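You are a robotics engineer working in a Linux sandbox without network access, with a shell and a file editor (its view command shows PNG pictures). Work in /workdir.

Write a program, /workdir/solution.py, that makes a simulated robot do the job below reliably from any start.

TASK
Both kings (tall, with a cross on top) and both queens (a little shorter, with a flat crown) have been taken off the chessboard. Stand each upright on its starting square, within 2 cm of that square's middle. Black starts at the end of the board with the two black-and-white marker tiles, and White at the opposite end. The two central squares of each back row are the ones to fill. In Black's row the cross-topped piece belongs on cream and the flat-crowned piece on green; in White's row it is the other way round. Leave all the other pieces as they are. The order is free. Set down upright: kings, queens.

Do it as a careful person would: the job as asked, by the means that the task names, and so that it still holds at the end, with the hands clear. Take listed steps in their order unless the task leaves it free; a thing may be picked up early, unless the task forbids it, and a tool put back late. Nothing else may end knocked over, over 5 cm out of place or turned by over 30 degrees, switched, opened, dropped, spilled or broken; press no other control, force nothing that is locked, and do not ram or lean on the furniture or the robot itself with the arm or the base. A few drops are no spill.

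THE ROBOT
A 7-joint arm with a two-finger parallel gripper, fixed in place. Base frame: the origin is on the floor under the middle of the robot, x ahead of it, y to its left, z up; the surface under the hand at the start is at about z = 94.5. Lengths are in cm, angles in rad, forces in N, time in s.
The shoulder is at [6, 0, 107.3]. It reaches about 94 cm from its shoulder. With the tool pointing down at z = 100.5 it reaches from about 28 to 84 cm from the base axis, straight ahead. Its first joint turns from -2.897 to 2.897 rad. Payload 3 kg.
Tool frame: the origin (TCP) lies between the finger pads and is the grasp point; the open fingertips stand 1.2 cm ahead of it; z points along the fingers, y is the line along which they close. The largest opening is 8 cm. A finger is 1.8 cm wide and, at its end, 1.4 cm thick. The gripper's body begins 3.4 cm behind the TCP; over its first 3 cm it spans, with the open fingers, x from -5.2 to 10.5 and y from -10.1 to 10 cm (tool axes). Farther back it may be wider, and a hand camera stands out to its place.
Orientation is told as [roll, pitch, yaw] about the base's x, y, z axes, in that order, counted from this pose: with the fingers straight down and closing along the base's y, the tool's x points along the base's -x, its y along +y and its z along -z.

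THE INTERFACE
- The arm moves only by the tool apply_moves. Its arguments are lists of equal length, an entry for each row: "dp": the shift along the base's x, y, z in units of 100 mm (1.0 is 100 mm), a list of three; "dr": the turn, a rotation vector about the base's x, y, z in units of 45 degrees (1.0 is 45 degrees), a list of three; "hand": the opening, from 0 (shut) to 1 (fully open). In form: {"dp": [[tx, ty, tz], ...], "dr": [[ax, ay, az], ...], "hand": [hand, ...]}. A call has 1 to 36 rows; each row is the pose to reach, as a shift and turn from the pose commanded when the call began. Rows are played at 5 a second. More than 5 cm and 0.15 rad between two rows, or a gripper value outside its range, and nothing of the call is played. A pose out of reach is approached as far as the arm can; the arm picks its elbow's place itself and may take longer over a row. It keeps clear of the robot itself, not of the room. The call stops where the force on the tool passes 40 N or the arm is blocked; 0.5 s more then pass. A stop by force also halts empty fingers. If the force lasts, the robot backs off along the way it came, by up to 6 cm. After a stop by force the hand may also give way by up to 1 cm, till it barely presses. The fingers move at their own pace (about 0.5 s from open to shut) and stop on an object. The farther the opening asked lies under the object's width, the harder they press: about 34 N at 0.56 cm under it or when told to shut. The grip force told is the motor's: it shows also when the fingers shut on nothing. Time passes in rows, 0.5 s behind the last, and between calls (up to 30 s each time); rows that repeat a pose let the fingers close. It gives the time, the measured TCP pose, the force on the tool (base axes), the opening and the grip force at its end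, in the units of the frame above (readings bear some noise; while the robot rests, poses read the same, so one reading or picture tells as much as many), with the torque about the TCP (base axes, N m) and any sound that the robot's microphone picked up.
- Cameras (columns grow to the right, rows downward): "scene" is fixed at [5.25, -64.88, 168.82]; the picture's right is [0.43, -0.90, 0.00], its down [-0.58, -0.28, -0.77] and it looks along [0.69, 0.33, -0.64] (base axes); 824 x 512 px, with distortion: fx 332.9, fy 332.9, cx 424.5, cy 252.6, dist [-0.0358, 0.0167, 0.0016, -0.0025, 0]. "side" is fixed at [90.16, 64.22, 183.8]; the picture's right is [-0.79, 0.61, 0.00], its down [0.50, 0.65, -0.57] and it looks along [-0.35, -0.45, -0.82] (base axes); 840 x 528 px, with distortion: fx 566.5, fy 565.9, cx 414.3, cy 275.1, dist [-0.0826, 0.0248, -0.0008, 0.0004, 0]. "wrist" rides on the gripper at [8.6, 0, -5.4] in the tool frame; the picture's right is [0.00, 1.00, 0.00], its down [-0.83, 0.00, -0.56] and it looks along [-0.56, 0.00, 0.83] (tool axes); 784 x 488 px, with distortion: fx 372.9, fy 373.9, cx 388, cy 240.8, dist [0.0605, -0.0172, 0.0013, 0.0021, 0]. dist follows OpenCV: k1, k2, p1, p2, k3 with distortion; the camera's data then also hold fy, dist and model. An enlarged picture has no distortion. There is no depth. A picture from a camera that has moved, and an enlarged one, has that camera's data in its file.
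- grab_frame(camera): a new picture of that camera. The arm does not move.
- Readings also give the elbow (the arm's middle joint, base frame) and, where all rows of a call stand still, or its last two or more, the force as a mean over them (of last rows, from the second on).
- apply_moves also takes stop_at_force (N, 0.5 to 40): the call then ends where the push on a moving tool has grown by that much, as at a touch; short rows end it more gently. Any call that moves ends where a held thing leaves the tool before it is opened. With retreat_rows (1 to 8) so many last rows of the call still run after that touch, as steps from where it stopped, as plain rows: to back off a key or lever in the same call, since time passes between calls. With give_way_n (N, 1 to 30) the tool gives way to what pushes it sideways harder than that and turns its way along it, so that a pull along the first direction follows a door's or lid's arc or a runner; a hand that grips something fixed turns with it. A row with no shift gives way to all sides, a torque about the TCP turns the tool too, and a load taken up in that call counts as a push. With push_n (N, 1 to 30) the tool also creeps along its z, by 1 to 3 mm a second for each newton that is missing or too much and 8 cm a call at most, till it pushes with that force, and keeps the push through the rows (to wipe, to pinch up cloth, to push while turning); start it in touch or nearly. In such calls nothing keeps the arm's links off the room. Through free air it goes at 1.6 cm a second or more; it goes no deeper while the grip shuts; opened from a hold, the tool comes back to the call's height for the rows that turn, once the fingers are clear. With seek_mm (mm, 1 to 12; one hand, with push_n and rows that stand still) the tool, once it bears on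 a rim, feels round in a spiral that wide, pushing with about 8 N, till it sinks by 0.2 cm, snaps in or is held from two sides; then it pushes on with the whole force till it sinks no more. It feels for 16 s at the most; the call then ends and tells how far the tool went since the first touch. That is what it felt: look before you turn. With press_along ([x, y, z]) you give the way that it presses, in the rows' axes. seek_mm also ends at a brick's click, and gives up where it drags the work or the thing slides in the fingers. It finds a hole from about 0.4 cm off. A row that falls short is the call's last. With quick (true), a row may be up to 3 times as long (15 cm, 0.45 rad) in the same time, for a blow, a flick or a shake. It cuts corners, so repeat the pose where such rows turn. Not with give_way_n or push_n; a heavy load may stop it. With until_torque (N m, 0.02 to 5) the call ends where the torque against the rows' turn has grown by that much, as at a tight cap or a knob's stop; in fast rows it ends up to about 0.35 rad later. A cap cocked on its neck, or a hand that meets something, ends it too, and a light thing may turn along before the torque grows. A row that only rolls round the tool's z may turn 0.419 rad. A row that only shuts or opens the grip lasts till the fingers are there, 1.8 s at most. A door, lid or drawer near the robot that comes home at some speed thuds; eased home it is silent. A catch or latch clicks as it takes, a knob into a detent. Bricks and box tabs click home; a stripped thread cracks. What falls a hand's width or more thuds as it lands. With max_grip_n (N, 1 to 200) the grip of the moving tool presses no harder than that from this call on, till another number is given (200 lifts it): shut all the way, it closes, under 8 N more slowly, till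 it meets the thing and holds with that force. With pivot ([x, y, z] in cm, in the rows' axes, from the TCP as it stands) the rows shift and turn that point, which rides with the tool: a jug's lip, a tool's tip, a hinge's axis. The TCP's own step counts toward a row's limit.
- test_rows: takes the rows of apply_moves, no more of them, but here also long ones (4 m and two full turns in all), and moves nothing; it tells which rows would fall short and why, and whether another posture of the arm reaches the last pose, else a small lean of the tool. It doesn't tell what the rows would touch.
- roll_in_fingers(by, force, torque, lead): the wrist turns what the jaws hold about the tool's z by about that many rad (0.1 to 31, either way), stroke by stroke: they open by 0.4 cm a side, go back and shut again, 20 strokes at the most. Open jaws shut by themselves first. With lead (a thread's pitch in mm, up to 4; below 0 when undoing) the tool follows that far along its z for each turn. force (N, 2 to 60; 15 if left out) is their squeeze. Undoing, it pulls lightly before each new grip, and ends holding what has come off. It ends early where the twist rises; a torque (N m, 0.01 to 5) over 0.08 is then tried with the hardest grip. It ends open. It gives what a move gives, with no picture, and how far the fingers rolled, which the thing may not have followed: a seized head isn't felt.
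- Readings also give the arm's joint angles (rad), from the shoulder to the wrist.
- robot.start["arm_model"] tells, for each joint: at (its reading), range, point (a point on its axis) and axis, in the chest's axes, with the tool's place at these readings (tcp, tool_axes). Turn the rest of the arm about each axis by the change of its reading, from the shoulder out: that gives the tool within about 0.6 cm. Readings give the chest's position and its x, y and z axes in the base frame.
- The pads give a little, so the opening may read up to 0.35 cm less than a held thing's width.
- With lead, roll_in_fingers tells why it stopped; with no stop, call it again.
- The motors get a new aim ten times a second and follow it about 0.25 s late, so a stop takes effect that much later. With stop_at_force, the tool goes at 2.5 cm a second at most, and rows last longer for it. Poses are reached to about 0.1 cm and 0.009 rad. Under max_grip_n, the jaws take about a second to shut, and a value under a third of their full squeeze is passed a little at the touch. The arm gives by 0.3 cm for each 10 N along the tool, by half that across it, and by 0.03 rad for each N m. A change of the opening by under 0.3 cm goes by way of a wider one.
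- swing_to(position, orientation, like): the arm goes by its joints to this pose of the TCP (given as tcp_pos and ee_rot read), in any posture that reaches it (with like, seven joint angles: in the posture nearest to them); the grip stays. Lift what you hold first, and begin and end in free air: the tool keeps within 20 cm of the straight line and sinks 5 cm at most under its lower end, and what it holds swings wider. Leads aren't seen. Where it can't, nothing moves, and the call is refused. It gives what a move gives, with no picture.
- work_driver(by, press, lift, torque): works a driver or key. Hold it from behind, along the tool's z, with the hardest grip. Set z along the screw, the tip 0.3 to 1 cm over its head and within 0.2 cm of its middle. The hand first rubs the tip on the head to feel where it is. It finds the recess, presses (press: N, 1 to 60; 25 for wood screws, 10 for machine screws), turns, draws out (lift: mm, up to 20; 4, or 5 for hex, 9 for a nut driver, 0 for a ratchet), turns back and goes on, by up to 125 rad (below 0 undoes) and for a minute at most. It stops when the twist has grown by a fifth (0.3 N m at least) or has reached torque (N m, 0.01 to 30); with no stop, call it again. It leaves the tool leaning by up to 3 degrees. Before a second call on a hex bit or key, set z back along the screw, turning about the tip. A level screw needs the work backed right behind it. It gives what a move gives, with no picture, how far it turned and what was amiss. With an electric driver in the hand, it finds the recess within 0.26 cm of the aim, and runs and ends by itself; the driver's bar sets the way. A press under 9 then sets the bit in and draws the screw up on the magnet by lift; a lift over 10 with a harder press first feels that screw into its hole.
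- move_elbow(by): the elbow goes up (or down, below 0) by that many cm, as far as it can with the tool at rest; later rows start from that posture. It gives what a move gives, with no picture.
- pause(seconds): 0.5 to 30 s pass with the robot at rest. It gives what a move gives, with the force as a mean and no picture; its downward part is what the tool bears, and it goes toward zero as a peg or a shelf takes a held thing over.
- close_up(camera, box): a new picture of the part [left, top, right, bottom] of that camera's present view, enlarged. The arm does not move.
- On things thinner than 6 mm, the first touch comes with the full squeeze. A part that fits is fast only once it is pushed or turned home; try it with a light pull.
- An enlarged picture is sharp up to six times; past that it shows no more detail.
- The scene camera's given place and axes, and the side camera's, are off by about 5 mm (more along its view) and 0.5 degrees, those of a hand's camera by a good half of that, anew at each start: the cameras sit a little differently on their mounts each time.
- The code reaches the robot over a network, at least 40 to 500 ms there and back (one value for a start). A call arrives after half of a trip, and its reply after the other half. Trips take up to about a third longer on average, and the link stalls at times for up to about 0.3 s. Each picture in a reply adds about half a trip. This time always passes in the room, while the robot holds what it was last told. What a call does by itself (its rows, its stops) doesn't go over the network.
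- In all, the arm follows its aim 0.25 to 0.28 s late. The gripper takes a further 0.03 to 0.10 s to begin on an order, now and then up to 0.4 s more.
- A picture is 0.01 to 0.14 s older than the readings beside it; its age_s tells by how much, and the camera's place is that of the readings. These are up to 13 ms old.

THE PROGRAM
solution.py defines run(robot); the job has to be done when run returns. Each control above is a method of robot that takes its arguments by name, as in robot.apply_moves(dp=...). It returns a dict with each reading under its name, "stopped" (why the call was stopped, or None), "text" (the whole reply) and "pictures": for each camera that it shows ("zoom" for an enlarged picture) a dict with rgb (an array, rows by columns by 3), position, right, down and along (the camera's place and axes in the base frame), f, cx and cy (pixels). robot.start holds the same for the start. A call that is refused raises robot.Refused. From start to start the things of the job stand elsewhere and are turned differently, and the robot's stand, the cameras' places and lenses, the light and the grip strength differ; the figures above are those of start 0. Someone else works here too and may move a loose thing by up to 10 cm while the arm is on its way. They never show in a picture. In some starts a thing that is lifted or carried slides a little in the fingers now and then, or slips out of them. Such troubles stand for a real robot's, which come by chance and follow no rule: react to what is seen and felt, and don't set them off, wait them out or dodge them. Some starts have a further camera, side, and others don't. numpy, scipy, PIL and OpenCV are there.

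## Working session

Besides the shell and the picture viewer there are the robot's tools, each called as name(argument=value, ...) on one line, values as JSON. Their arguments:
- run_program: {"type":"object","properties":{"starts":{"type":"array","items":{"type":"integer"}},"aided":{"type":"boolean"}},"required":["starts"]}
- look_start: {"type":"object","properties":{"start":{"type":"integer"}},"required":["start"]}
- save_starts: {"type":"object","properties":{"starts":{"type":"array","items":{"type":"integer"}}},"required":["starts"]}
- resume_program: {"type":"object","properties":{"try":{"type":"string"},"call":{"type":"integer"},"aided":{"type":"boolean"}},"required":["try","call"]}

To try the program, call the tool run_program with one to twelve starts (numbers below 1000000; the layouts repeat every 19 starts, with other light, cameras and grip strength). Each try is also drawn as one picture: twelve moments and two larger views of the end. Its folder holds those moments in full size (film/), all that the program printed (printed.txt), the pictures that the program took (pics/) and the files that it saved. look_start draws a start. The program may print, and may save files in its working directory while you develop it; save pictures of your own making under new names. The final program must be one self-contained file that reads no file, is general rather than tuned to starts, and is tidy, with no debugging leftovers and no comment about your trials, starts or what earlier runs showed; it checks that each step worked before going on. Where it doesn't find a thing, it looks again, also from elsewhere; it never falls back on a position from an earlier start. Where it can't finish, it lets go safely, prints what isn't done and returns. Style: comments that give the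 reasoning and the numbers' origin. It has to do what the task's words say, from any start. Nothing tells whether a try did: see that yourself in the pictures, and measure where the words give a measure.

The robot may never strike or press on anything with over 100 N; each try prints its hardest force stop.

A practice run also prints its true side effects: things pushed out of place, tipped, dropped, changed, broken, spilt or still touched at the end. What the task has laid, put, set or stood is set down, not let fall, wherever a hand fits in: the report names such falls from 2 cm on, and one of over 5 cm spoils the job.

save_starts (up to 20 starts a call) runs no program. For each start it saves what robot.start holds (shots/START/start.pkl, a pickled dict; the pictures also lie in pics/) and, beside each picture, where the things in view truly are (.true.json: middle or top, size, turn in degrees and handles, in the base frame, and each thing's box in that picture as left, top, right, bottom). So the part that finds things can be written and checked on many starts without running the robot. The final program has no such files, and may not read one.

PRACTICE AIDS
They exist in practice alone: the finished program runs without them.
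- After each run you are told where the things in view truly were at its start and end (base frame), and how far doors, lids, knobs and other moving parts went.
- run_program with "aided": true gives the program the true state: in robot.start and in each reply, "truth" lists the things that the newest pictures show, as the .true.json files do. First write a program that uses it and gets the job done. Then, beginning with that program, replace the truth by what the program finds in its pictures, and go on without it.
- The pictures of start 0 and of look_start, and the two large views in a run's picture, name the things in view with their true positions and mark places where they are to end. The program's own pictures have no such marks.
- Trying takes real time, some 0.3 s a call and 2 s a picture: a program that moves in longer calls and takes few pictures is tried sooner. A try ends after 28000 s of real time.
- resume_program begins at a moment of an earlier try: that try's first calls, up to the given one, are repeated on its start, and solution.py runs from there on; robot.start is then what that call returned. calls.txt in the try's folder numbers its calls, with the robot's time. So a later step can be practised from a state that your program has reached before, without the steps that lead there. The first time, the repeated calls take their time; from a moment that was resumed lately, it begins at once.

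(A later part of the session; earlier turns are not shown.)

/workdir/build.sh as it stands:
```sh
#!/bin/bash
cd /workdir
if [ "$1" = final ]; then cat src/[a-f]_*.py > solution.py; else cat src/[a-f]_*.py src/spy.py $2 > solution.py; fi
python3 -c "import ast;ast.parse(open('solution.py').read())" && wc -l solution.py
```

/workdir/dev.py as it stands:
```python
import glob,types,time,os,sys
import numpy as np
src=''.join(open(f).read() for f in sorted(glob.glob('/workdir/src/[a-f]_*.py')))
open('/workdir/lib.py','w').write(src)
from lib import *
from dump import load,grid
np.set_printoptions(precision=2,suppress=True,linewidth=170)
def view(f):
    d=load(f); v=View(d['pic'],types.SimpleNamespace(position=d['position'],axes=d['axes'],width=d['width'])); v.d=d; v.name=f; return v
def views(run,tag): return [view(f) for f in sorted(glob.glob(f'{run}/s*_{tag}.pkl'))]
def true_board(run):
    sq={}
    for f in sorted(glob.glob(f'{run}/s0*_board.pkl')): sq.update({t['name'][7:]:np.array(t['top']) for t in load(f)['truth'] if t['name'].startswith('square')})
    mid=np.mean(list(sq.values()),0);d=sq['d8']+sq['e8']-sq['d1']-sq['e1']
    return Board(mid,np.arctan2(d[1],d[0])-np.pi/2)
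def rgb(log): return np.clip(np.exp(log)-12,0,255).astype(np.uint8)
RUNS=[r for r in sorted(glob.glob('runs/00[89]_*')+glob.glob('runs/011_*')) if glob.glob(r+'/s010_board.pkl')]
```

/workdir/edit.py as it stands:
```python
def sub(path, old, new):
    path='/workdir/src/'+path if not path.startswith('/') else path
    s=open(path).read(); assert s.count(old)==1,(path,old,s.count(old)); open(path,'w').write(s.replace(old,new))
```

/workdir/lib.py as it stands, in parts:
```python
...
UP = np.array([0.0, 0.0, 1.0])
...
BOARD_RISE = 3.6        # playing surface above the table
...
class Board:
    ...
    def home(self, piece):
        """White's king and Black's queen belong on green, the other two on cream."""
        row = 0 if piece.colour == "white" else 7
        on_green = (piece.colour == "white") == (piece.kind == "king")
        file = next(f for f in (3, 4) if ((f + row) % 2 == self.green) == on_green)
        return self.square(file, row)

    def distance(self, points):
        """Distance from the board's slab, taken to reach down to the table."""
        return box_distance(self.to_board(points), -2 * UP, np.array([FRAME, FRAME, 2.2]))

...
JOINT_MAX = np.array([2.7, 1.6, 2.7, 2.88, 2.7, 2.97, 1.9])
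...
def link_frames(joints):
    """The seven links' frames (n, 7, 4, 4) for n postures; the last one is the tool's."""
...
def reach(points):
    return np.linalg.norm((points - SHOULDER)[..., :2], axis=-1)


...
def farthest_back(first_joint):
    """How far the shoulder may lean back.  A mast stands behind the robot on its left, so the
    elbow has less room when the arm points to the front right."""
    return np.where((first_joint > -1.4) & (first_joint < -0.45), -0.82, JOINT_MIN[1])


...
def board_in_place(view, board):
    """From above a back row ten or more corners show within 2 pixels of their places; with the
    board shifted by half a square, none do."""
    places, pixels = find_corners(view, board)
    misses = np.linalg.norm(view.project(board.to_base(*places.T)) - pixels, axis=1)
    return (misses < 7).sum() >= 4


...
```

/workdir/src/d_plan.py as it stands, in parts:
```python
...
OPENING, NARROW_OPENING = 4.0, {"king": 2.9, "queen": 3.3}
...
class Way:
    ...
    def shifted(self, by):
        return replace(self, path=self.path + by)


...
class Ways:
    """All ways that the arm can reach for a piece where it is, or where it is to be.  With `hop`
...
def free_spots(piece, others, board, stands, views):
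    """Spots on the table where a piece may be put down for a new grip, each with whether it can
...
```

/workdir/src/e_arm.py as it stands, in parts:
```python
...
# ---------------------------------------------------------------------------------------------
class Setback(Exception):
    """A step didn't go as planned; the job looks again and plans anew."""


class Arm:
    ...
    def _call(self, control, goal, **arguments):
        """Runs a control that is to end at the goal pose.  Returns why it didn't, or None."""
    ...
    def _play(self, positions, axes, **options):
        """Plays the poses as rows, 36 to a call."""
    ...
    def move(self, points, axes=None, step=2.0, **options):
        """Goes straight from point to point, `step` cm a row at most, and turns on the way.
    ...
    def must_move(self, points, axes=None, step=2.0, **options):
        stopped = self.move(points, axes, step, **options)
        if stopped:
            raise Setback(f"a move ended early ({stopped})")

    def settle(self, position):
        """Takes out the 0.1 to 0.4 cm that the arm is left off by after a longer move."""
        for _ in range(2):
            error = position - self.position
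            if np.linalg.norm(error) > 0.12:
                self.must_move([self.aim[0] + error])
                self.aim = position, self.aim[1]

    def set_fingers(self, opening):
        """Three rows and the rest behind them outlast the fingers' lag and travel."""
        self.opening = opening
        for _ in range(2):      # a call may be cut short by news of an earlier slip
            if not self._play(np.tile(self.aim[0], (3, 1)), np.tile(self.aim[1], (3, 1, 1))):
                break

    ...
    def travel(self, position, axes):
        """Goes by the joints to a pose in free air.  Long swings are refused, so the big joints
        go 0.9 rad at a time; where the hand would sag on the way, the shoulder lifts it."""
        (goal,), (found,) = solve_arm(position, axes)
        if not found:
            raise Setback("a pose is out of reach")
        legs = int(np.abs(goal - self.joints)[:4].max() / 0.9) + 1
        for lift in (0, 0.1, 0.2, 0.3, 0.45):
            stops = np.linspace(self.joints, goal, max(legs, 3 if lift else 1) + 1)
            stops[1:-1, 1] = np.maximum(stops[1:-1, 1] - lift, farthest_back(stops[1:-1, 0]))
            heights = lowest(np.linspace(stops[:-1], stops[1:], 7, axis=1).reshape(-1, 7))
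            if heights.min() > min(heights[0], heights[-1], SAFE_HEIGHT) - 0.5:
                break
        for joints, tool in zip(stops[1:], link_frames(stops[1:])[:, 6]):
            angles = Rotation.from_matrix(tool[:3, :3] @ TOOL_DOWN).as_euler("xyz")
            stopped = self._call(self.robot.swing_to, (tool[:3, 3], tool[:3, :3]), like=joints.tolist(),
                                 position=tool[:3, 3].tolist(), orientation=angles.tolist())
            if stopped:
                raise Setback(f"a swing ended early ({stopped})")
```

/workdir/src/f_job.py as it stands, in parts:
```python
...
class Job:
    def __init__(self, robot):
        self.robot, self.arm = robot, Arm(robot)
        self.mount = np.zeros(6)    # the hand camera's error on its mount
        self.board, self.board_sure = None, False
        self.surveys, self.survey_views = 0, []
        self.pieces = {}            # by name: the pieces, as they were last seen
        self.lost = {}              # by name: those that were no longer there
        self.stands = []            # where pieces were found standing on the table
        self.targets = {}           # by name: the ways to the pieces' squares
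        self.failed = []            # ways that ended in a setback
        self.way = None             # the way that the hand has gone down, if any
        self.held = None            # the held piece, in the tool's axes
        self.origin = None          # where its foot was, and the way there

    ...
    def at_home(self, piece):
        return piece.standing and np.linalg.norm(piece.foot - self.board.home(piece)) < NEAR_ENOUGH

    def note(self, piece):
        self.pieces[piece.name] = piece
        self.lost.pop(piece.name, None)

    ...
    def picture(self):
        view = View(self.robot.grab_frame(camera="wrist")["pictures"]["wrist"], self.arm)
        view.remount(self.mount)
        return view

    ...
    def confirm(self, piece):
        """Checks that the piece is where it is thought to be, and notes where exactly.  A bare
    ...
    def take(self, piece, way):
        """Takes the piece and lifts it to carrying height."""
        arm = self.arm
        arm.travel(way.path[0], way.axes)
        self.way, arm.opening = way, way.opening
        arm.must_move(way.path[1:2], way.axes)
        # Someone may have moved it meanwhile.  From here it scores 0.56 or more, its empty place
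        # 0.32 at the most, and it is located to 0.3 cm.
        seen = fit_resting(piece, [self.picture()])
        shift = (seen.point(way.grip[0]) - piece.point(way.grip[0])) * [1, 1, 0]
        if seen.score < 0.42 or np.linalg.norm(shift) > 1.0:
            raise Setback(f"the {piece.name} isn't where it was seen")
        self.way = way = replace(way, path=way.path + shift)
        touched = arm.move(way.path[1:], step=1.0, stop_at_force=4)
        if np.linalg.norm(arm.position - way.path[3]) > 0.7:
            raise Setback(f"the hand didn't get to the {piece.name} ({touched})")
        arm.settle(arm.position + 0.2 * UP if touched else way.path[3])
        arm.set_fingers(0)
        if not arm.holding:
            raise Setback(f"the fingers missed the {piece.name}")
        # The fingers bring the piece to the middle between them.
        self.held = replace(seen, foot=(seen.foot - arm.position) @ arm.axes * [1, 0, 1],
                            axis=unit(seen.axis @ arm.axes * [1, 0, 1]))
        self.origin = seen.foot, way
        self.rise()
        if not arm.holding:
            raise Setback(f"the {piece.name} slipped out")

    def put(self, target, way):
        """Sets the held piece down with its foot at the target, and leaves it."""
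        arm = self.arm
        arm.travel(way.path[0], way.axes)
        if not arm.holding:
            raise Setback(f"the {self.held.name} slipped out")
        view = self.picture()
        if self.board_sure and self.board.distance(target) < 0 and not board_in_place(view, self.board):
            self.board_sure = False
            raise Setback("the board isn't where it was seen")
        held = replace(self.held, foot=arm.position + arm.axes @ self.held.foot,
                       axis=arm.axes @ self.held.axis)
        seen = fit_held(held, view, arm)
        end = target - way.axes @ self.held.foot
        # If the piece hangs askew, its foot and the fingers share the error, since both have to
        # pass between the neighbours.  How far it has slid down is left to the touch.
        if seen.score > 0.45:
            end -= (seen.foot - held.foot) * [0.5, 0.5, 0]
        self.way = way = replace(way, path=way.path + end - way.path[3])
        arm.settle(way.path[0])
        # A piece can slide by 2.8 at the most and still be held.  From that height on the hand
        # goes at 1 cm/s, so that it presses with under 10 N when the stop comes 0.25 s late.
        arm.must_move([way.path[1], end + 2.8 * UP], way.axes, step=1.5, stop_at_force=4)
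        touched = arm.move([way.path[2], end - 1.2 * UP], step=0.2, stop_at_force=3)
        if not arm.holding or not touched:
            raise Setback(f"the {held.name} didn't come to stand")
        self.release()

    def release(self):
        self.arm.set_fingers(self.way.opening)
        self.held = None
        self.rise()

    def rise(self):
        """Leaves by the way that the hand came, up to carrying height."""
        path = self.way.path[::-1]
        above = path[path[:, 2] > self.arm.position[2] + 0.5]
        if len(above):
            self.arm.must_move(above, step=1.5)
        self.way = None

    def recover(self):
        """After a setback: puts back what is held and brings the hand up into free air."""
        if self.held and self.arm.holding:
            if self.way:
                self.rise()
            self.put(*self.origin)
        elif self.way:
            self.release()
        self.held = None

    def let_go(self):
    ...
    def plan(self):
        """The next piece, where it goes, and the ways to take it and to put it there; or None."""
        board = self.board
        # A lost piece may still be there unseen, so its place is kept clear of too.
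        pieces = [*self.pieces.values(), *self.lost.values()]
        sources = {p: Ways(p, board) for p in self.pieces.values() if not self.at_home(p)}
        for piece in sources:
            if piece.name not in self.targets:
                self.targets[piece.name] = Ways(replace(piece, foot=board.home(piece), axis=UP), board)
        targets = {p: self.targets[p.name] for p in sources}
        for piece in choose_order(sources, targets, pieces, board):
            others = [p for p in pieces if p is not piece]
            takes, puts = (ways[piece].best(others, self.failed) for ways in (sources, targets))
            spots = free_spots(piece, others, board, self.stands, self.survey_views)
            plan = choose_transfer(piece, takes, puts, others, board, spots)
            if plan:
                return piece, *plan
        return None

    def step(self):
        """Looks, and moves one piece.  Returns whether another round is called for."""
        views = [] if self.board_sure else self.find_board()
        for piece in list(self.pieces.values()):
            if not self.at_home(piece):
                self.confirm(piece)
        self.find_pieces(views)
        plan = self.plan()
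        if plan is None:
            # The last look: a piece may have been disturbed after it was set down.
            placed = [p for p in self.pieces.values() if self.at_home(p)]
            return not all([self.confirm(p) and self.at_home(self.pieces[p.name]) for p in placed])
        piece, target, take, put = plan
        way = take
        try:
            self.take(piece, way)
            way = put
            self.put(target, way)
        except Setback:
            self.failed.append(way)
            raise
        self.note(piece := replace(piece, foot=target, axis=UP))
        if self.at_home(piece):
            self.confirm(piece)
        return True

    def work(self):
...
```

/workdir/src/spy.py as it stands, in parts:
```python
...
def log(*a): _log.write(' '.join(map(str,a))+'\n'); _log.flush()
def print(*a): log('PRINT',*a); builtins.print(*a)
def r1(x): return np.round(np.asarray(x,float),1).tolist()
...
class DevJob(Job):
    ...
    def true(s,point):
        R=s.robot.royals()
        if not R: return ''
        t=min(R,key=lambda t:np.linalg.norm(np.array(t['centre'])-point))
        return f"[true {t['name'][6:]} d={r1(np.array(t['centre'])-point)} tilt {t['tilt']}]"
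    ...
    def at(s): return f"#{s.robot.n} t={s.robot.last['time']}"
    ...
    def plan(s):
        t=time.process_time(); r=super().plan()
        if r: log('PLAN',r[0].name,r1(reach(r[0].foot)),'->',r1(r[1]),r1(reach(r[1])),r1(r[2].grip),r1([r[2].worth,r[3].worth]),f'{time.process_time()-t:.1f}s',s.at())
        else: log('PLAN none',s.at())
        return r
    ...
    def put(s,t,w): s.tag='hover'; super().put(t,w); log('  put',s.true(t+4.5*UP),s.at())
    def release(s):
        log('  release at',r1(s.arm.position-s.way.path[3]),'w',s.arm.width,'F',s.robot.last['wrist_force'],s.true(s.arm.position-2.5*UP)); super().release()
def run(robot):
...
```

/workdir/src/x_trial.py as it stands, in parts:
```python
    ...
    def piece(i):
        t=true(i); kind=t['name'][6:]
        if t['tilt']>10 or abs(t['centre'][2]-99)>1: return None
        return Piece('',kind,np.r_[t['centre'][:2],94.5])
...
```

```bash
cd /workdir && cat src/c_w_board.py && cat t13.py && cat src/x_trial.py
```

```text
# ---------------------------------------------------------------------------------------------
# Finding the board
# ---------------------------------------------------------------------------------------------
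FIELD = 4 * SQUARE                      # from the board's middle to the edge of its squares
TILE_ROW, TILE_RISE = 19.1, 1.3         # the marker tiles: from the middle, and above the squares
FARTHEST = 100                          # from the shoulder: nothing farther can be taken
SEARCH = [(-20.0, 115.0), (-105.0, 105.0)]      # the spans of x and y that are searched


def plane(x, y, z):
    """A grid of points: x grows along its columns and y along its rows."""
    return np.stack(np.broadcast_arrays(x[None, :], y[:, None], z), -1)


def mean_over_views(samples):
    """The mean of (values, seen) pairs over the views that see each point, else zero."""
    total = sum(values * seen for values, seen in samples)
    return (total / np.maximum(sum(seen * 1.0 for _, seen in samples), 1)).astype(np.float32)


def locate_board(views):
    """The board to about 1 cm and up to quarter turns: where a top view, pieced together from
    all pictures, best matches green and cream checks in a red frame."""
    step = 0.5
    x, y = (np.arange(*span, step) for span in SEARCH)
    points = plane(x, y, TABLE_Z + BOARD_RISE)
    reds, checks = [], []
    for view in views:
        log, seen = view.sample(view.log, points)
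        reds.append((np.clip(log[..., 0] - log[..., 1:].max(-1) - 0.3, 0, 0.5) * 2, seen))
        light = log[..., 0]     # green is darkest in the red channel
        checks.append((np.clip(light - cv2.GaussianBlur(light, (0, 0), 5), -0.5, 0.5) * 2, seen))
    red, check = mean_over_views(reds), mean_over_views(checks)
    offsets = np.arange(-54, 55) * step
    best = (0.6, None)          # the board scores 1.1 or more, anything else under 0.4
    for yaw in np.radians(np.arange(0, 90, 2)):
        local = plane(offsets, offsets, 0.0) @ turn(yaw * UP)
        out = np.abs(local).max(-1)
        frame, field_ = (out > FIELD) & (out < FRAME), out < FIELD
        squares = np.sign(np.sin(np.pi * local[..., :2] / SQUARE).prod(-1)) * field_
        score = (cv2.filter2D(red, -1, frame / frame.sum() - field_ / field_.sum())
                 + np.abs(cv2.filter2D(check, -1, squares / field_.sum())))
        row, column = np.unravel_index(score.argmax(), score.shape)
        if score[row, column] > best[0]:
            best = score[row, column], Board(points[row, column], yaw)
    return best[1]


def find_corners(view, board):
    """Inner corners of the checks that no piece hides: their places on the board, and pixels."""
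    step, arm, play = 0.1, 8, 14        # cm a cell; cells to a pattern's edge; cells of search
    offsets = np.arange(-arm - play, arm + play + 1) * step
    ramp = np.clip(np.arange(-arm, arm + 1) / 1.5, -1, 1)
    pattern = np.outer(ramp, ramp).astype(np.float32)
    places, pixels = [], []
    for x, y in itertools.product(np.arange(-3, 4) * SQUARE, repeat=2):
        patch, seen = view.sample(view.log[..., 0], board.to_base(x + offsets, y + offsets[:, None]))
        match = np.abs(cv2.matchTemplate(np.exp(patch), pattern, cv2.TM_CCOEFF_NORMED))
        match *= cv2.erode(seen.astype(np.uint8), np.ones(pattern.shape))[arm:-arm, arm:-arm]
        row, column = np.unravel_index(match.argmax(), match.shape)
        if match[row, column] > 0.9 and 0 < min(row, column) and max(row, column) < 2 * play:
            # The top of a parabola through the best match and its two neighbours.
            tops = [(c - a) / (2 * (2 * b - a - c) + 1e-6) for a, b, c in
                    (match[row, column - 1:column + 2], match[row - 1:row + 2, column])]
            shift = (np.array([column, row]) + tops - play) * step
            places.append((x, y))
            pixels.append(view.project(board.to_base(x + shift[0], y + shift[1])))
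    return np.reshape(places, (-1, 2)), np.reshape(pixels, (-1, 2))


def measure_board(views, board):
    """Fits the board's place and the camera's error on its mount to the corners in all views.
    Returns both, or None if the pictures don't bear the board out."""
    start, values = board, np.zeros(10)
    # The mount is off by about 0.3 cm and 0.3 degrees; the board's place is left free.
    doubt = np.array([50, 50, 50, 50, 0.3, 0.3, 0.3, 0.005, 0.005, 0.005])

    def apply(values):
        for view in views:
            view.remount(values[4:])
        return replace(start, middle=start.middle + values[:3], yaw=start.yaw + values[3])

    def misses(values):
        board = apply(values)
        return np.concatenate([(view.project(board.to_base(*places.T)) - pixels).ravel()
                               for view, (places, pixels) in zip(views, corners)])

    for _ in range(2):      # the second search starts from the first fit, so it finds more
        corners = [find_corners(view, board) for view in views]
        if sum(len(places) >= 10 for places, _ in corners) < 2:
            return None
        values = least_squares(lambda v: np.r_[misses(v) / 0.4, v / doubt], values,
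                               loss="soft_l1", x_scale=[1, 1, 1, 0.03] + [1] * 3 + [0.03] * 3).x
        board = apply(values)
    return (board, values[4:]) if np.median(np.abs(misses(values))) < 1.0 else None


def board_in_place(view, board):
    """From above a back row ten or more corners show within 2 pixels of their places; with the
    board shifted by half a square, none do."""
    places, pixels = find_corners(view, board)
    misses = np.linalg.norm(view.project(board.to_base(*places.T)) - pixels, axis=1)
    return (misses < 7).sum() >= 4


def tile_score(view, board):
    """How clearly a marker tile, a black square ring in a white one, shows along Black's end:
    the contrast of the two rings on the tile's second weakest side, for a piece may hide one."""
    step = 0.1
    points = board.to_base(np.arange(-24, 24, step), TILE_ROW + np.arange(-5, 5, step)[:, None])
    white, seen = view.sample(view.log.min(-1), points + TILE_RISE * UP)
    side = np.zeros((63, 63), np.float32)       # the tile is 6.2 wide, each of its rings 0.6
    side[1:5, 12:51], side[7:11, 12:51] = 1 / 156, -1 / 156
    sides = [cv2.matchTemplate(white, np.rot90(side, k).copy(), cv2.TM_CCORR) for k in range(4)]
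    whole = cv2.erode(seen.astype(np.uint8), np.ones((41, 41)))[31:-31, 31:-31]
    return float((np.sort(sides, 0)[1] * whole).max())


def read_board(views, board):
    """Turns the board's axes so that Black's end is the one with the tiles, and notes which
    squares are green and which are bare.  None if no end clearly has the tiles."""
    turned = [replace(board, yaw=board.yaw + k * np.pi / 2) for k in range(4)]
    scores = [max(tile_score(view, option) for view in views) for option in turned]
    if max(scores) < max(0.6, 1.3 * sorted(scores)[-2]):      # tiles score 1.5 or more
        return None
    board = turned[int(np.argmax(scores))]
    squares = np.array(list(itertools.product(range(8), repeat=2)))
    parity = squares.sum(1) % 2
    # Points that even a pawn's foot would cover.
    ring = np.vstack([r * heading(np.arange(12) * np.pi / 6) for r in (0.5, 0.85, 1.2)])
    points = board.square(*squares.T)[:, None] + ring
    bare, lighter = np.zeros(64, bool), 0.0
    for view in views:
        log, seen = view.sample(view.log, points)
        seen, colour = seen.all(1), np.median(log, 1)
        even = seen & (np.ptp(log.mean(-1), axis=1) < 0.15)
        if min((even & (parity == p)).sum() for p in (0, 1)) < 4:
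            continue
        # Most even squares are bare, so their median is the square's own colour in this light.
        own = np.array([np.median(colour[even & (parity == p)], 0) for p in (0, 1)])
        lighter += own[1].mean() - own[0].mean()
        off = colour - own[parity]
        bare |= even & (np.abs(off.mean(1)) < 0.3) & (np.ptp(off, axis=1) < 0.08)
    if not lighter:
        return None
    return replace(board, green=int(lighter < 0), empty=frozenset(map(tuple, squares[bare].tolist())))
from layouts import *
ROWS='xxx..x.x xxx..xxx .....xx. ...xx... ..x..... ...x.... xx..xxxx xxx..xxx'.split()
EMPTY=frozenset((f,r) for r in range(8) for f in range(8) if ROWS[r][f]=='.')
def setup(n):
    T,sq,b=layout(n); b.empty=EMPTY
    P=[t for t in T if t['name'] in('chess king','chess queen')]
    names=[('black','king'),('black','queen'),('white','king'),('white','queen')]
    assert [t['name'][6:] for t in P]==[k for c,k in names]
    return b,[Piece(c,k,np.array([*t['centre'][:2],94.5])) for (c,k),t in zip(names,P)]
class Flat:
    edges=None
    def sample(s,im,p): return np.zeros(p.shape[:-1]+(2,)),np.ones(p.shape[:-1],bool)
if __name__=='__main__':
  for n in map(int,sys.argv[1:]):
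    b,pieces=setup(n); stands=[p.foot for p in pieces]; t0=time.time(); out=[]
    tg={p:Ways(replace(p,foot=b.home(p)),b) for p in pieces}
    for it in range(9):
        todo=[p for p in pieces if np.linalg.norm(p.foot-b.home(p))>1]
        if not todo: break
        src={p:Ways(p,b) for p in todo}
        p=choose_order(src,tg,pieces,b)[0]; others=[o for o in pieces if o is not p]
        plan=choose_transfer(p,src[p].best(others),tg[p].best(others),others,b,free_spots(p,others,b,stands,[Flat()]))
        if not plan: out.append('NO PLAN '+p.name); break
        g,take,put=plan; t=g.foot
        out.append(f"{p.colour[0]}{p.kind[0].upper()} {reach(p.foot):.0f}>{reach(t):.0f}{'' if t[2]>96 else 's' if put else 'hop%.0f'%np.linalg.norm(t-p.foot)} h{take.grip[0]} l{take.grip[1]:.0f} {take.worth:.1f}/{(put or take).worth:.1f}")
        p.foot=t
    print(n,f'{time.time()-t0:.0f}s',' | '.join(out))
# (force, style)
PLAN=[(12,'swing')]*9
HEIGHT={'king':6.7,'queen':6.8}; LEAN=0
def run(real):
    robot=Spy(real); arm=Arm(robot)
    arm.move([np.r_[arm.position[:2],130]],step=4)
    def true(i): return robot.royals()[i]
    def piece(i):
        t=true(i); kind=t['name'][6:]
        if t['tilt']>10 or abs(t['centre'][2]-99)>1: return None
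        return Piece('',kind,np.r_[t['centre'][:2],94.5])
    sq=[t for t in robot.truth if t['name'].startswith('square')]
    c=np.mean([t['top'] for t in sq],0); board=Board(c,np.radians(sq[0]['yaw']))
    def st(i):
        t=true(i); d=(t['centre']-arm.position)@arm.axes; return f"w{arm.width} {d[0]:.1f},{d[1]:.1f},{d[2]:.1f} t{t['tilt']}"
    for F,style in PLAN:
      for i in range(4):
        if len(robot.royals())<4: log('royals missing'); return
        p=piece(i)
        if p is None: continue
        others=[q for j in range(4) if j!=i and (q:=piece(j))]
        ways=Ways(p,board,[(HEIGHT[p.kind],LEAN)]).best(others)
        if not ways: continue
        way=max(ways.values(),key=lambda w:w.worth)
        out=[f"{i} {p.kind} {r1(way.grip)} F{F} {style}"]
        try:
            arm.travel(way.path[0],way.axes); arm.opening=4.0
            arm.must_move(way.path[1:],way.axes); arm.settle(way.path[3])
            arm.opening=0; arm._play(np.tile(arm.aim[0],(3,1)),np.tile(arm.aim[1],(3,1,1)),max_grip_n=F)
            out.append(st(i))
            arm.must_move(way.path[::-1][1:],step=1.5); out.append('high '+st(i))
            R=turn(0.7*UP); far=SHOULDER+R@(way.path[0]-SHOULDER)*[0.75,0.75,1]
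            if style=='swing':
                arm.travel(far,way.axes); out.append('far '+st(i))
                arm.travel(way.path[0],way.axes); out.append('back '+st(i))
            elif style=='slow':
                for tag,goal in (('far',far),('back',way.path[0])):
                    s=np.arange(1,21)/20; s=s*s*(3-2*s)
                    stop=arm._play(arm.aim[0]+s[:,None]*(goal-arm.aim[0]),np.tile(way.axes,(20,1,1)))
                    if stop: raise Setback(stop)
                    out.append(tag+' '+st(i))
            else:
                arm.must_move([way.path[1]],step=1.5); out.append('low '+st(i))
                arm.must_move([way.path[0]],step=1.5); out.append('high '+st(i))
            arm.must_move([way.path[1],way.path[3]+2.8*UP],way.axes,step=1.5,stop_at_force=4)
            arm.move([way.path[2],way.path[3]-1.2*UP],step=0.2,stop_at_force=3); out.append('touch '+st(i))
        except Setback as s: out.append('SETBACK')
        lost=not arm.holding
        try:
            arm.set_fingers(4); arm.move([way.path[1],way.path[0]] if arm.position[2]<way.path[1][2] else [way.path[0]],step=2)
        except Setback as s: out.append('SETBACK2')
        if lost:
            robot.pause(seconds=2); out.append(f"LOST moved {r1(true(i)['centre']-p.foot) if len(robot.royals())==4 else None} tilt {true(i)['tilt'] if len(robot.royals())==4 else None}")
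        log('TRIAL',' | '.join(out))
```

```bash
cd /workdir && mkdir -p bak/c5 && cp src/*.py bak/c5/ && cat > ed1.py <<'EOF'
from edit import sub
sub('e_arm.py','''class Setback(Exception):''','''# Ample for a chess piece.  Squeezed with 20 N or more, a collar can dig into a pad and cling.
GRIP_FORCE = 12


class Setback(Exception):''')
sub('e_arm.py','''            if not self._play(np.tile(self.aim[0], (3, 1)), np.tile(self.aim[1], (3, 1, 1))):
                break''','''            if not self._play(np.tile(self.aim[0], (3, 1)), np.tile(self.aim[1], (3, 1, 1)),
                              max_grip_n=GRIP_FORCE):
                break''')
sub('e_arm.py','''        go 0.9 rad at a time; where the hand would sag on the way, the shoulder lifts it."""''',
'''        go 0.9 rad at a time.  Where the hand would sag on the way, the shoulder lifts it and
        the wrist keeps it from tilting."""''')
sub('e_arm.py','''            stops[1:-1, 1] = np.maximum(stops[1:-1, 1] - lift, farthest_back(stops[1:-1, 0]))
''','''            between = stops[1:-1]
            raised = np.minimum(lift, between[:, 1] - farthest_back(between[:, 0]))
            between[:, 1] -= raised
            between[:, 5] = np.minimum(between[:, 5] + raised, JOINT_MAX[5])
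''')
sub('e_arm.py','''            stopped = self._call(self.robot.swing_to, (tool[:3, 3], tool[:3, :3]), like=joints.tolist(),
                                 position=tool[:3, 3].tolist(), orientation=angles.tolist())''',
'''            stopped = self._call(self.robot.swing_to, (tool[:3, 3], tool[:3, :3]),
                                 position=tool[:3, 3].tolist(), orientation=angles.tolist(),
                                 like=joints.tolist())''')

sub('f_job.py','''        self.way = None             # the way that the hand has gone down, if any
''','''        self.may_hop = True         # till a hop meets something that the pictures didn't show
        self.way = None             # the way that the hand has gone down, if any
''')
sub('f_job.py','''        """Takes the piece and lifts it to carrying height."""''','''        """Goes down to the piece and closes the fingers on it."""''')
sub('f_job.py','''        self.way = way = replace(way, path=way.path + shift)
''','''        self.way = way = way.shifted(shift)
''')
sub('f_job.py','''        self.origin = seen.foot, way
        self.rise()
        if not arm.holding:
            raise Setback(f"the {piece.name} slipped out")

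    def put(self, target, way):
        """Sets the held piece down with its foot at the target, and leaves it."""
        arm = self.arm
        arm.travel(way.path[0], way.axes)
        if not arm.holding:
            raise Setback(f"the {self.held.name} slipped out")
        view = self.picture()
        if self.board_sure and self.board.distance(target) < 0 and not board_in_place(view, self.board):
            self.board_sure = False
            raise Setback("the board isn't where it was seen")
''','''        self.origin = seen.foot, way

    def check_hold(self):
        if not self.arm.holding:
            raise Setback(f"the {self.held.name} slipped out")

    def hop(self, target):
        """Carries the piece just taken low over the table, and leaves it at the target."""
        arm, above = self.arm, self.way.path[2]
        shift = (target - self.origin[0]) * [1, 1, 0]
        stopped = arm.move([above, above + shift], step=1.0, stop_at_force=4)
        self.way = self.way.shifted((arm.aim[0] - above) * [1, 1, 0])
        self.check_hold()
        if stopped:
            self.may_hop = False
            raise Setback(f"the {self.held.name} met something ({stopped})")
        self.set_down()

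    def put(self, target, way):
        """Carries the held piece over all others, and leaves it with its foot at the target."""
        arm = self.arm
        self.rise()
        self.check_hold()
        arm.travel(way.path[0], way.axes)
        self.check_hold()
        view = self.picture()
        if self.board_sure and self.board.distance(target) < 0:
            self.board_sure = board_in_place(view, self.board)
            if not self.board_sure:
                raise Setback("the board isn't where it was seen")
''')
sub('f_job.py','''        self.way = way = replace(way, path=way.path + end - way.path[3])
        arm.settle(way.path[0])
        # A piece can slide by 2.8 at the most and still be held.  From that height on the hand
        # goes at 1 cm/s, so that it presses with under 10 N when the stop comes 0.25 s late.
        arm.must_move([way.path[1], end + 2.8 * UP], way.axes, step=1.5, stop_at_force=4)
        touched = arm.move([way.path[2], end - 1.2 * UP], step=0.2, stop_at_force=3)
        if not arm.holding or not touched:
            raise Setback(f"the {held.name} didn't come to stand")
        self.release()

    def release(self):
        self.arm.set_fingers(self.way.opening)
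        self.held = None
        self.rise()

    def rise(self):
        """Leaves by the way that the hand came, up to carrying height."""
        path = self.way.path[::-1]
        above = path[path[:, 2] > self.arm.position[2] + 0.5]
        if len(above):
            self.arm.must_move(above, step=1.5)
        self.way = None

    def recover(self):
        """After a setback: puts back what is held and brings the hand up into free air."""
        if self.held and self.arm.holding:
            if self.way:
                self.rise()
            self.put(*self.origin)
        elif self.way:
            self.release()
        self.held = None
''','''        self.way = way = way.shifted(end - way.path[3])
        arm.settle(way.path[0])
        # A piece can slide by 2.8 at the most and still be held.
        arm.must_move([way.path[1], end + 2.8 * UP], way.axes, step=1.5, stop_at_force=4)
        self.set_down()

    def set_down(self):
        """Lowers the held piece till it touches.  A stop comes 0.25 s late, so the hand goes at
        1 cm/s (10 N at the most) and, where the touch is due, at 0.4 cm/s (5 N)."""
        arm, (near, end) = self.arm, self.way.path[2:]
        touched = (arm.move([near, end + 0.6 * UP], step=0.2, stop_at_force=3)
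                   or arm.move([end - 1.2 * UP], step=0.08, stop_at_force=2))
        self.check_hold()
        if not touched:
            raise Setback(f"the {self.held.name} didn't come to rest")
        self.release()

    def release(self):
        self.arm.set_fingers(self.way.opening if self.way else OPENING)
        self.held = None
        self.rise()

    def rise(self):
        """Leaves by the way that the hand came down, if it did, up to carrying height."""
        if self.way:
            path = self.way.path[::-1]
            above = path[path[:, 2] > self.arm.position[2] + 0.5]
            if len(above):
                self.arm.must_move(above, step=1.5)
            self.way = None

    def recover(self):
        """After a setback: puts back what is held and brings the hand up into free air."""
        arm, board = self.arm, self.board
        if self.held and arm.holding:
            self.put(*self.origin)
        elif self.held:
            # It has slipped out, and the arm stopped at that: it is sought under the hand first.
            foot = np.r_[arm.position[:2], board.table_z]
            foot += BOARD_RISE * UP * (board.distance(foot) < 0)
            self.note(replace(self.held, foot=foot, axis=UP))
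            self.release()
        elif self.way:
            self.release()
''')
sub('f_job.py','''        """The next piece, where it goes, and the ways to take it and to put it there; or None."""''',
'''        """The next piece, as it is and as it is to rest, and the ways to take and to put it."""''')
sub('f_job.py','''                self.targets[piece.name] = Ways(replace(piece, foot=board.home(piece), axis=UP), board)
''','''                placed = replace(piece, foot=board.home(piece), axis=UP)
                self.targets[piece.name] = Ways(placed, board)
''')
sub('f_job.py','''            spots = free_spots(piece, others, board, self.stands, self.survey_views)
''','''            spots = [(spot, hop and self.may_hop) for spot, hop in
                     free_spots(piece, others, board, self.stands, self.survey_views)]
''')
sub('f_job.py','''        piece, target, take, put = plan
        way = take
        try:
            self.take(piece, way)
            way = put
            self.put(target, way)
        except Setback:
            self.failed.append(way)
            raise
        self.note(piece := replace(piece, foot=target, axis=UP))
        if self.at_home(piece):
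            self.confirm(piece)
        return True
''','''        piece, goal, take, put = plan
        try:
            self.take(piece, take)
            if put:
                self.put(goal.foot, put)
            else:
                self.hop(goal.foot)
        except Setback:
            self.failed += [take, put] if self.held and put else [take]
            raise
        self.note(goal)
        if self.at_home(goal):
            self.confirm(goal)
        return True
''')
sub('spy.py',"""'->',r1(r[1]),r1(reach(r[1])),r1(r[2].grip),r1([r[2].worth,r[3].worth]),""","""'->' if r[3] else 'HOP',r1(r[1].foot),r1(reach(r[1].foot)),r1(r[2].grip),r1([r[2].worth,(r[3] or r[2]).worth]),""")
sub('spy.py',"""    def release(s):
        log('  release at',r1(s.arm.position-s.way.path[3]),""","""    def hop(s,t): super().hop(t); log('  hopped',s.true(t+4.5*UP),s.at())
    def release(s):
        log('  release at',s.way and r1(s.arm.position-s.way.path[3]),""")
EOF
python3 ed1.py && ./build.sh dev && cat > t14.py <<'EOF'
from dev import *
q=np.array([0.3,0.4,0,1.6,0,1.1,0.2]);
for d in (0,0.3):
    p=q.copy(); p[1]-=d; p[5]+=d; print(link_frames(p)[0,6,:3,2], link_frames(p)[0,6,:3,3])
EOF
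python3 t14.py
```

```text
1445 solution.py
[ 0.04  0.01 -1.  ] [ 70.87  20.07 104.4 ]
[ 0.04  0.01 -1.  ] [ 63.47  17.78 120.84]
```

run_program(starts=[20,34,6,8,11,12], aided=true)

```text
start 20: the program ran to its end; ended at 367 s after 176 calls; force stops 0; side effects: none; picture: runs/026_start20/film.png
truly, at the start (base frame, cm): chess king middle [96.2, -7.1, 99.3], turned 94.0 degrees; square e8 top [55.6, 52.8, 98.1], turned 1.0 degrees; chess queen middle [79.3, -0.8, 98.8], turned 68.0 degrees; square d8 top [51.7, 52.7, 98.1], turned 1.0 degrees; chess king middle [68.4, 1.8, 99.3], turned 110.0 degrees; square e1 top [56.1, 25.3, 98.1], turned 1.0 degrees; chess queen middle [32.9, -6.2, 98.8], turned 88.0 degrees; square d1 top [52.2, 25.2, 98.1], turned 1.0 degrees; chess knight middle [44.1, 25.2, 101.9], turned 150.0 degrees; chess pawn middle [40.3, 29.1, 101.1], turned -74.0 degrees; chess pawn middle [44.4, 29.0, 101.1], turned -176.0 degrees; chess rook middle [40.4, 25.0, 101.7], turned -118.0 degrees; chess pawn middle [48.2, 29.1, 101.1], turned -2.0 degrees; chess bishop middle [48.4, 25.2, 102.0], turned -179.0 degrees; chess pawn middle [48.0, 41.0, 101.1], turned -27.0 degrees; chess pawn middle [52.1, 37.1, 101.1], turned -26.0 degrees
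truly, at the end (base frame, cm): chess king middle [55.6, 52.9, 102.9], turned -152.0 degrees; square e8 top [55.6, 52.8, 98.1], turned 1.0 degrees; chess queen middle [51.5, 52.6, 102.4], turned -152.0 degrees; square d8 top [51.7, 52.7, 98.1], turned 1.0 degrees; chess king middle [56.1, 25.3, 102.9], turned 74.0 degrees; square e1 top [56.1, 25.3, 98.1], turned 1.0 degrees; chess queen middle [52.1, 25.3, 102.4], turned 50.0 degrees; square d1 top [52.2, 25.2, 98.1], turned 1.0 degrees; chess pawn middle [48.0, 41.0, 101.1], turned -27.0 degrees; chess pawn middle [51.9, 44.9, 101.1], turned -158.0 degrees; chess knight middle [44.1, 52.4, 101.9], turned -50.0 degrees; chess pawn middle [44.2, 48.6, 101.1], turned -156.0 degrees; chess bishop middle [47.8, 52.7, 102.0], turned -37.0 degrees; chess pawn middle [52.1, 37.1, 101.1], turned -26.0 degrees; chess pawn middle [40.0, 48.5, 101.1], turned -16.0 degrees; chess pawn middle [55.6, 48.7, 101.1], turned -87.0 degrees
truly, parts that move: top drawer slides from 0 (shut) to 300 (open) mm: 0 at the start, 0 to 0 on the way, 0 at the end; middle drawer slides from 0 (shut) to 300 (open) mm: 0 at the start, 0 to 0 on the way, 0 at the end; clock start key slides from 0 (shut) to 2 (open) mm: -0 at the start, -0 to -0 on the way, -0 at the end; clock reset key slides from 0 (shut) to 2 (open) mm: -0 at the start, -0 to -0 on the way, -0 at the end; clock lever turns from -4 (shut) to 4 (open) degrees: -3.5 at the start, -3.5 to -3.5 on the way, -3.5 at the end

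start 34: the program ran to its end; ended at 1911 s after 841 calls; force stops 0; side effects: none; picture: runs/026_start34/film.png
truly, at the start (base frame, cm): chess king middle [71.4, 28.6, 99.3], turned -76.0 degrees; square e8 top [57.2, -47.0, 98.1], turned 136.0 degrees; chess queen middle [72.9, 1.3, 98.8], turned -42.0 degrees; square d8 top [60.0, -49.7, 98.1], turned 136.0 degrees; chess king middle [76.2, 6.2, 99.3], turned -1.0 degrees; square e1 top [76.3, -27.2, 98.1], turned 136.0 degrees; chess queen middle [91.9, -21.2, 98.8], turned 135.0 degrees; square d1 top [79.1, -30.0, 98.1], turned 136.0 degrees; clock lever middle [45.3, 21.3, 100.5], turned to -3.5 degrees (shut -4.0, open 4.0); clock reset key middle [48.0, 25.5, 97.9], slid to -0.0 (shut 0.0, open 0.2); clock start key middle [49.6, 24.0, 97.9], slid to -0.0 (shut 0.0, open 0.2); chess clock middle [46.3, 22.3, 97.1], turned 135.0 degrees; wooden tray middle [32.0, 33.8, 97.0], turned 135.0 degrees
truly, at the end (base frame, cm): chess king middle [57.1, -47.2, 102.9], turned -57.0 degrees; square e8 top [57.2, -47.0, 98.1], turned 136.0 degrees; chess queen middle [59.9, -49.6, 102.4], turned -100.0 degrees; square d8 top [60.0, -49.7, 98.1], turned 136.0 degrees; chess king middle [76.4, -27.3, 102.9], turned 105.0 degrees; square e1 top [76.3, -27.2, 98.1], turned 136.0 degrees; chess queen middle [79.2, -30.0, 102.4], turned -3.0 degrees; square d1 top [79.1, -30.0, 98.1], turned 136.0 degrees; chess knight middle [67.9, -30.1, 101.9], turned -165.0 degrees; chess pawn middle [68.1, -35.6, 101.1], turned -167.0 degrees; chess pawn middle [70.6, -27.2, 101.1], turned -34.0 degrees; chess pawn middle [68.0, -24.6, 101.1], turned -135.0 degrees; chess pawn middle [70.8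, -38.4, 101.1], turned 109.0 degrees; chess bishop middle [73.5, -24.6, 102.0], turned -144.0 degrees; chess pawn middle [65.1, -21.9, 101.1], turned 0.0 degrees; chess rook middle [67.9, -19.2, 101.7], turned 65.0 degrees
truly, parts that move: clock lever turns from -4 (shut) to 4 (open) degrees: -3.5 at the start, -3.5 to -3.5 on the way, -3.5 at the end; clock reset key slides from 0 (shut) to 2 (open) mm: -0 at the start, -0 to -0 on the way, -0 at the end; clock start key slides from 0 (shut) to 2 (open) mm: -0 at the start, -0 to -0 on the way, -0 at the end; submit key slides from 0 (shut) to 1 (open) mm: -0 at the start, -0 to -0 on the way, -0 at the end; new game key slides from 0 (shut) to 1 (open) mm: -0 at the start, -0 to -0 on the way, -0 at the end; console power button slides from 0 (shut) to 2 (open) mm: -0 at the start, -0 to -0 on the way, -0 at the end; emergency stop button slides from 0 (shut) to 6 (open) mm: 0 at the start, 0 to 0 on the way, 0 at the end; console outlet switch turns from -12 (shut) to 12 (open) degrees: 12 at the start, 12 to 12 on the way, 12 at the end
Setback: a move ended early (stopped in row 10: the held thing left the tool; the commanded pose is now the measured one).
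Setback: a swing ended early (the held thing left the tool; the commanded pose is now the measured one).
Setback: a swing ended early (the held thing left the tool; the commanded pose is now the measured one).
Setback: the hand didn't get to the white king (stopped in row 8: the force on the tool changed by as much as was asked; the commanded pose now lies on the row's line, as far along as the tool got).
Setback: the hand didn't get to the white king (stopped in row 8: the force on the tool changed by as much as was asked; the commanded pose now lies on the row's line, as far along as the tool got).
Setback: the hand didn't get to the white king (stopped in row 8: the force on the tool changed by as much as was asked; the commanded pose now lies on the row's line, as far along as the tool got).
Setback: a move ended early (stopped in row 11: the force on the tool changed by as much as was asked; the commanded pose now lies on the row's line, as far along as the tool got).
Setback: a move ended early (stopped in row 14: the held thing left the tool; the commanded pose is now the measured one).

start 6: the program ran to its end; ended at 414 s after 188 calls; force stops 0; side effects: none; picture: runs/026_start6/film.png
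truly, at the start (base frame, cm): chess king middle [85.8, -2.9, 99.3], turned 93.0 degrees; square e8 top [61.5, 37.8, 98.1], turned 1.0 degrees; chess queen middle [91.5, -3.8, 98.8], turned -90.0 degrees; square d8 top [57.6, 37.7, 98.1], turned 1.0 degrees; chess king middle [82.0, -10.2, 99.3], turned 141.0 degrees; square e1 top [62.0, 10.3, 98.1], turned 1.0 degrees; chess queen middle [55.0, -5.0, 98.8], turned 0.0 degrees; square d1 top [58.1, 10.2, 98.1], turned 1.0 degrees; chess knight middle [50.0, 10.2, 101.9], turned 150.0 degrees; chess rook middle [46.3, 10.0, 101.7], turned -118.0 degrees; chess bishop middle [54.3, 10.2, 102.0], turned -179.0 degrees
truly, at the end (base frame, cm): chess king middle [61.5, 37.7, 102.9], turned -122.0 degrees; square e8 top [61.5, 37.8, 98.1], turned 1.0 degrees; chess queen middle [57.8, 37.6, 102.4], turned 7.0 degrees; square d8 top [57.6, 37.7, 98.1], turned 1.0 degrees; chess king middle [61.9, 10.2, 102.9], turned 117.0 degrees; square e1 top [62.0, 10.3, 98.1], turned 1.0 degrees; chess queen middle [57.9, 10.3, 102.4], turned -58.0 degrees; square d1 top [58.1, 10.2, 98.1], turned 1.0 degrees; chess knight middle [50.0, 10.2, 101.9], turned 150.0 degrees; chess rook middle [46.3, 10.0, 101.7], turned -118.0 degrees; chess bishop middle [54.3, 10.2, 102.0], turned -179.0 degrees; chess pawn middle [50.3, 14.0, 101.1], turned -176.0 degrees; chess pawn middle [46.2, 14.1, 101.1], turned -74.0 degrees; chess pawn middle [54.1, 14.1, 101.1], turned -2.0 degrees; chess bishop middle [65.9, 10.4, 102.0], turned 81.0 degrees; chess pawn middle [66.0, 14.3, 101.1], turned -169.0 degrees
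truly, parts that move: clock start key slides from 0 (shut) to 2 (open) mm: -0 at the start, -0 to -0 on the way, -0 at the end; clock lever turns from -4 (shut) to 4 (open) degrees: -3.5 at the start, -3.5 to -3.5 on the way, -3.5 at the end; clock reset key slides from 0 (shut) to 2 (open) mm: -0 at the start, -0 to -0 on the way, -0 at the end

start 8: the program ran to its end; ended at 336 s after 168 calls; force stops 0; side effects: none; picture: runs/026_start8/film.png
truly, at the start (base frame, cm): chess king middle [61.3, -60.3, 99.3], turned 56.0 degrees; square e8 top [75.1, -7.5, 98.1], turned -44.0 degrees; chess queen middle [70.9, -61.1, 98.8], turned 131.0 degrees; square d8 top [72.3, -4.8, 98.1], turned -44.0 degrees; chess king middle [52.2, -52.9, 99.3], turned 144.0 degrees; square e1 top [56.0, -27.3, 98.1], turned -44.0 degrees; chess queen middle [24.0, -48.4, 98.8], turned -28.0 degrees; square d1 top [53.2, -24.5, 98.1], turned -44.0 degrees; chess pawn middle [47.5, -13.4, 101.1], turned -119.0 degrees; chess rook middle [44.7, -16.4, 101.7], turned -163.0 degrees; chess pawn middle [61.0, 0.6, 101.1], turned -61.0 degrees; chess knight middle [47.4, -18.9, 101.9], turned 105.0 degrees; chess pawn middle [50.4, -16.4, 101.1], turned 139.0 degrees; chess rook middle [63.7, 3.5, 101.7], turned 45.0 degrees; chess pawn middle [64.1, -2.3, 101.1], turned 159.0 degrees; chess pawn middle [61.4, -10.5, 101.1], turned -72.0 degrees
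truly, at the end (base frame, cm): chess king middle [75.0, -8.3, 102.9], turned 45.0 degrees; chess queen middle [72.3, -5.3, 102.4], turned -152.0 degrees; square d8 top [72.3, -4.8, 98.1], turned -44.0 degrees; chess king middle [55.9, -27.2, 102.9], turned 104.0 degrees; square e1 top [56.0, -27.3, 98.1], turned -44.0 degrees; chess queen middle [53.0, -24.4, 102.4], turned -46.0 degrees; square d1 top [53.2, -24.5, 98.1], turned -44.0 degrees; chess knight middle [47.4, -18.9, 101.9], turned 105.0 degrees; chess rook middle [44.7, -16.4, 101.7], turned -163.0 degrees; chess bishop middle [50.5, -21.9, 102.0], turned 136.0 degrees; chess pawn middle [50.4, -16.4, 101.1], turned 139.0 degrees; chess pawn middle [47.5, -13.4, 101.1], turned -119.0 degrees; chess pawn middle [53.2, -19.0, 101.1], turned -47.0 degrees; chess bishop middle [58.8, -29.9, 102.0], turned 36.0 degrees; chess pawn middle [61.5, -16.1, 101.1], turned -71.0 degrees; chess pawn middle [61.7, -27.3, 101.1], turned 146.0 degrees
truly, parts that move: top drawer slides from 0 (shut) to 300 (open) mm: 0 at the start, 0 to 0 on the way, 0 at the end; middle drawer slides from 0 (shut) to 300 (open) mm: 0 at the start, 0 to 0 on the way, 0 at the end; clock lever turns from -4 (shut) to 4 (open) degrees: -3.5 at the start, -3.5 to -3.5 on the way, -3.5 at the end; clock start key slides from 0 (shut) to 2 (open) mm: -0 at the start, -0 to -0 on the way, -0 at the end; clock reset key slides from 0 (shut) to 2 (open) mm: -0 at the start, -0 to -0 on the way, -0 at the end

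start 11: the program ran to its end; ended at 303 s after 156 calls; force stops 0; side effects: none; picture: runs/026_start11/film.png
truly, at the start (base frame, cm): chess king middle [77.4, 9.5, 99.3], turned 175.0 degrees; square e8 top [73.3, 47.8, 98.1], turned 1.0 degrees; chess queen middle [81.0, -14.8, 98.8], turned -10.0 degrees; square d8 top [69.4, 47.7, 98.1], turned 1.0 degrees; chess king middle [83.8, -2.6, 99.3], turned -89.0 degrees; square e1 top [73.8, 20.3, 98.1], turned 1.0 degrees; chess queen middle [53.7, 0.7, 98.8], turned -92.0 degrees; square d1 top [69.9, 20.2, 98.1], turned 1.0 degrees; chess rook middle [58.1, 20.0, 101.7], turned -118.0 degrees; chess knight middle [61.8, 20.2, 101.9], turned 150.0 degrees; chess pawn middle [58.0, 24.1, 101.1], turned -74.0 degrees; chess bishop middle [66.1, 20.2, 102.0], turned -179.0 degrees; chess pawn middle [62.1, 24.0, 101.1], turned -176.0 degrees; chess pawn middle [65.9, 24.1, 101.1], turned -2.0 degrees
truly, at the end (base frame, cm): chess king middle [73.3, 47.8, 102.9], turned -158.0 degrees; square e8 top [73.3, 47.8, 98.1], turned 1.0 degrees; chess queen middle [69.4, 47.7, 102.4], turned 70.0 degrees; square d8 top [69.4, 47.7, 98.1], turned 1.0 degrees; chess king middle [73.8, 20.3, 102.9], turned -136.0 degrees; square e1 top [73.8, 20.3, 98.1], turned 1.0 degrees; chess queen middle [69.8, 20.2, 102.4], turned -136.0 degrees; square d1 top [69.9, 20.2, 98.1], turned 1.0 degrees; chess knight middle [61.8, 20.2, 101.9], turned 150.0 degrees; chess bishop middle [66.1, 20.2, 102.0], turned -179.0 degrees; chess rook middle [58.1, 20.0, 101.7], turned -118.0 degrees; chess pawn middle [62.1, 24.0, 101.1], turned -176.0 degrees; chess pawn middle [65.9, 24.1, 101.1], turned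 -2.0 degrees; chess pawn middle [58.0, 24.1, 101.1], turned -74.0 degrees; chess bishop middle [77.7, 20.4, 102.0], turned 81.0 degrees; chess pawn middle [77.8, 24.3, 101.1], turned -169.0 degrees
truly, parts that move: clock start key slides from 0 (shut) to 2 (open) mm: -0 at the start, -0 to -0 on the way, -0 at the end; clock reset key slides from 0 (shut) to 2 (open) mm: -0 at the start, -0 to -0 on the way, -0 at the end; clock lever turns from -4 (shut) to 4 (open) degrees: -3.5 at the start, -3.5 to -3.5 on the way, -3.5 at the end

start 12: the program ran to its end; ended at 299 s after 152 calls; force stops 0; side effects: none; picture: runs/026_start12/film.png
truly, at the start (base frame, cm): chess king middle [92.3, -3.0, 99.3], turned 64.0 degrees; square e8 top [56.3, 52.8, 98.1], turned 1.0 degrees; chess queen middle [74.0, 10.0, 98.8], turned 0.0 degrees; square d8 top [52.4, 52.7, 98.1], turned 1.0 degrees; chess king middle [56.6, -13.4, 99.3], turned 61.0 degrees; square e1 top [56.8, 25.3, 98.1], turned 1.0 degrees; chess queen middle [37.8, -6.1, 98.8], turned -177.0 degrees; square d1 top [52.9, 25.2, 98.1], turned 1.0 degrees; top drawer middle [49.2, -13.6, 80.8], slid to 0.0 (shut 0.0, open 30.0)
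truly, at the end (base frame, cm): chess king middle [56.4, 52.8, 102.9], turned 142.0 degrees; square e8 top [56.3, 52.8, 98.1], turned 1.0 degrees; chess queen middle [52.6, 52.7, 102.4], turned 130.0 degrees; square d8 top [52.4, 52.7, 98.1], turned 1.0 degrees; chess king middle [56.7, 25.4, 102.9], turned 27.0 degrees; square e1 top [56.8, 25.3, 98.1], turned 1.0 degrees; chess queen middle [52.7, 25.4, 102.4], turned 147.0 degrees; square d1 top [52.9, 25.2, 98.1], turned 1.0 degrees; chess pawn middle [48.7, 41.0, 101.1], turned -27.0 degrees; chess pawn middle [52.6, 44.9, 101.1], turned -158.0 degrees; chess knight middle [44.8, 52.4, 101.9], turned -50.0 degrees; chess pawn middle [44.9, 48.6, 101.1], turned -156.0 degrees; chess bishop middle [48.5, 52.7, 102.0], turned -37.0 degrees; chess pawn middle [52.8, 37.1, 101.1], turned -26.0 degrees; chess pawn middle [40.7, 48.5, 101.1], turned -16.0 degrees; chess pawn middle [56.3, 48.7, 101.1], turned -87.0 degrees
truly, parts that move: top drawer slides from 0 (shut) to 300 (open) mm: 0 at the start, 0 to 0 on the way, 0 at the end; clock start key slides from 0 (shut) to 2 (open) mm: -0 at the start, -0 to -0 on the way, -0 at the end; clock lever turns from -4 (shut) to 4 (open) degrees: -3.5 at the start, -3.5 to -3.5 on the way, -3.5 at the end; clock reset key slides from 0 (shut) to 2 (open) mm: -0 at the start, -0 to -0 on the way, -0 at the end
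```

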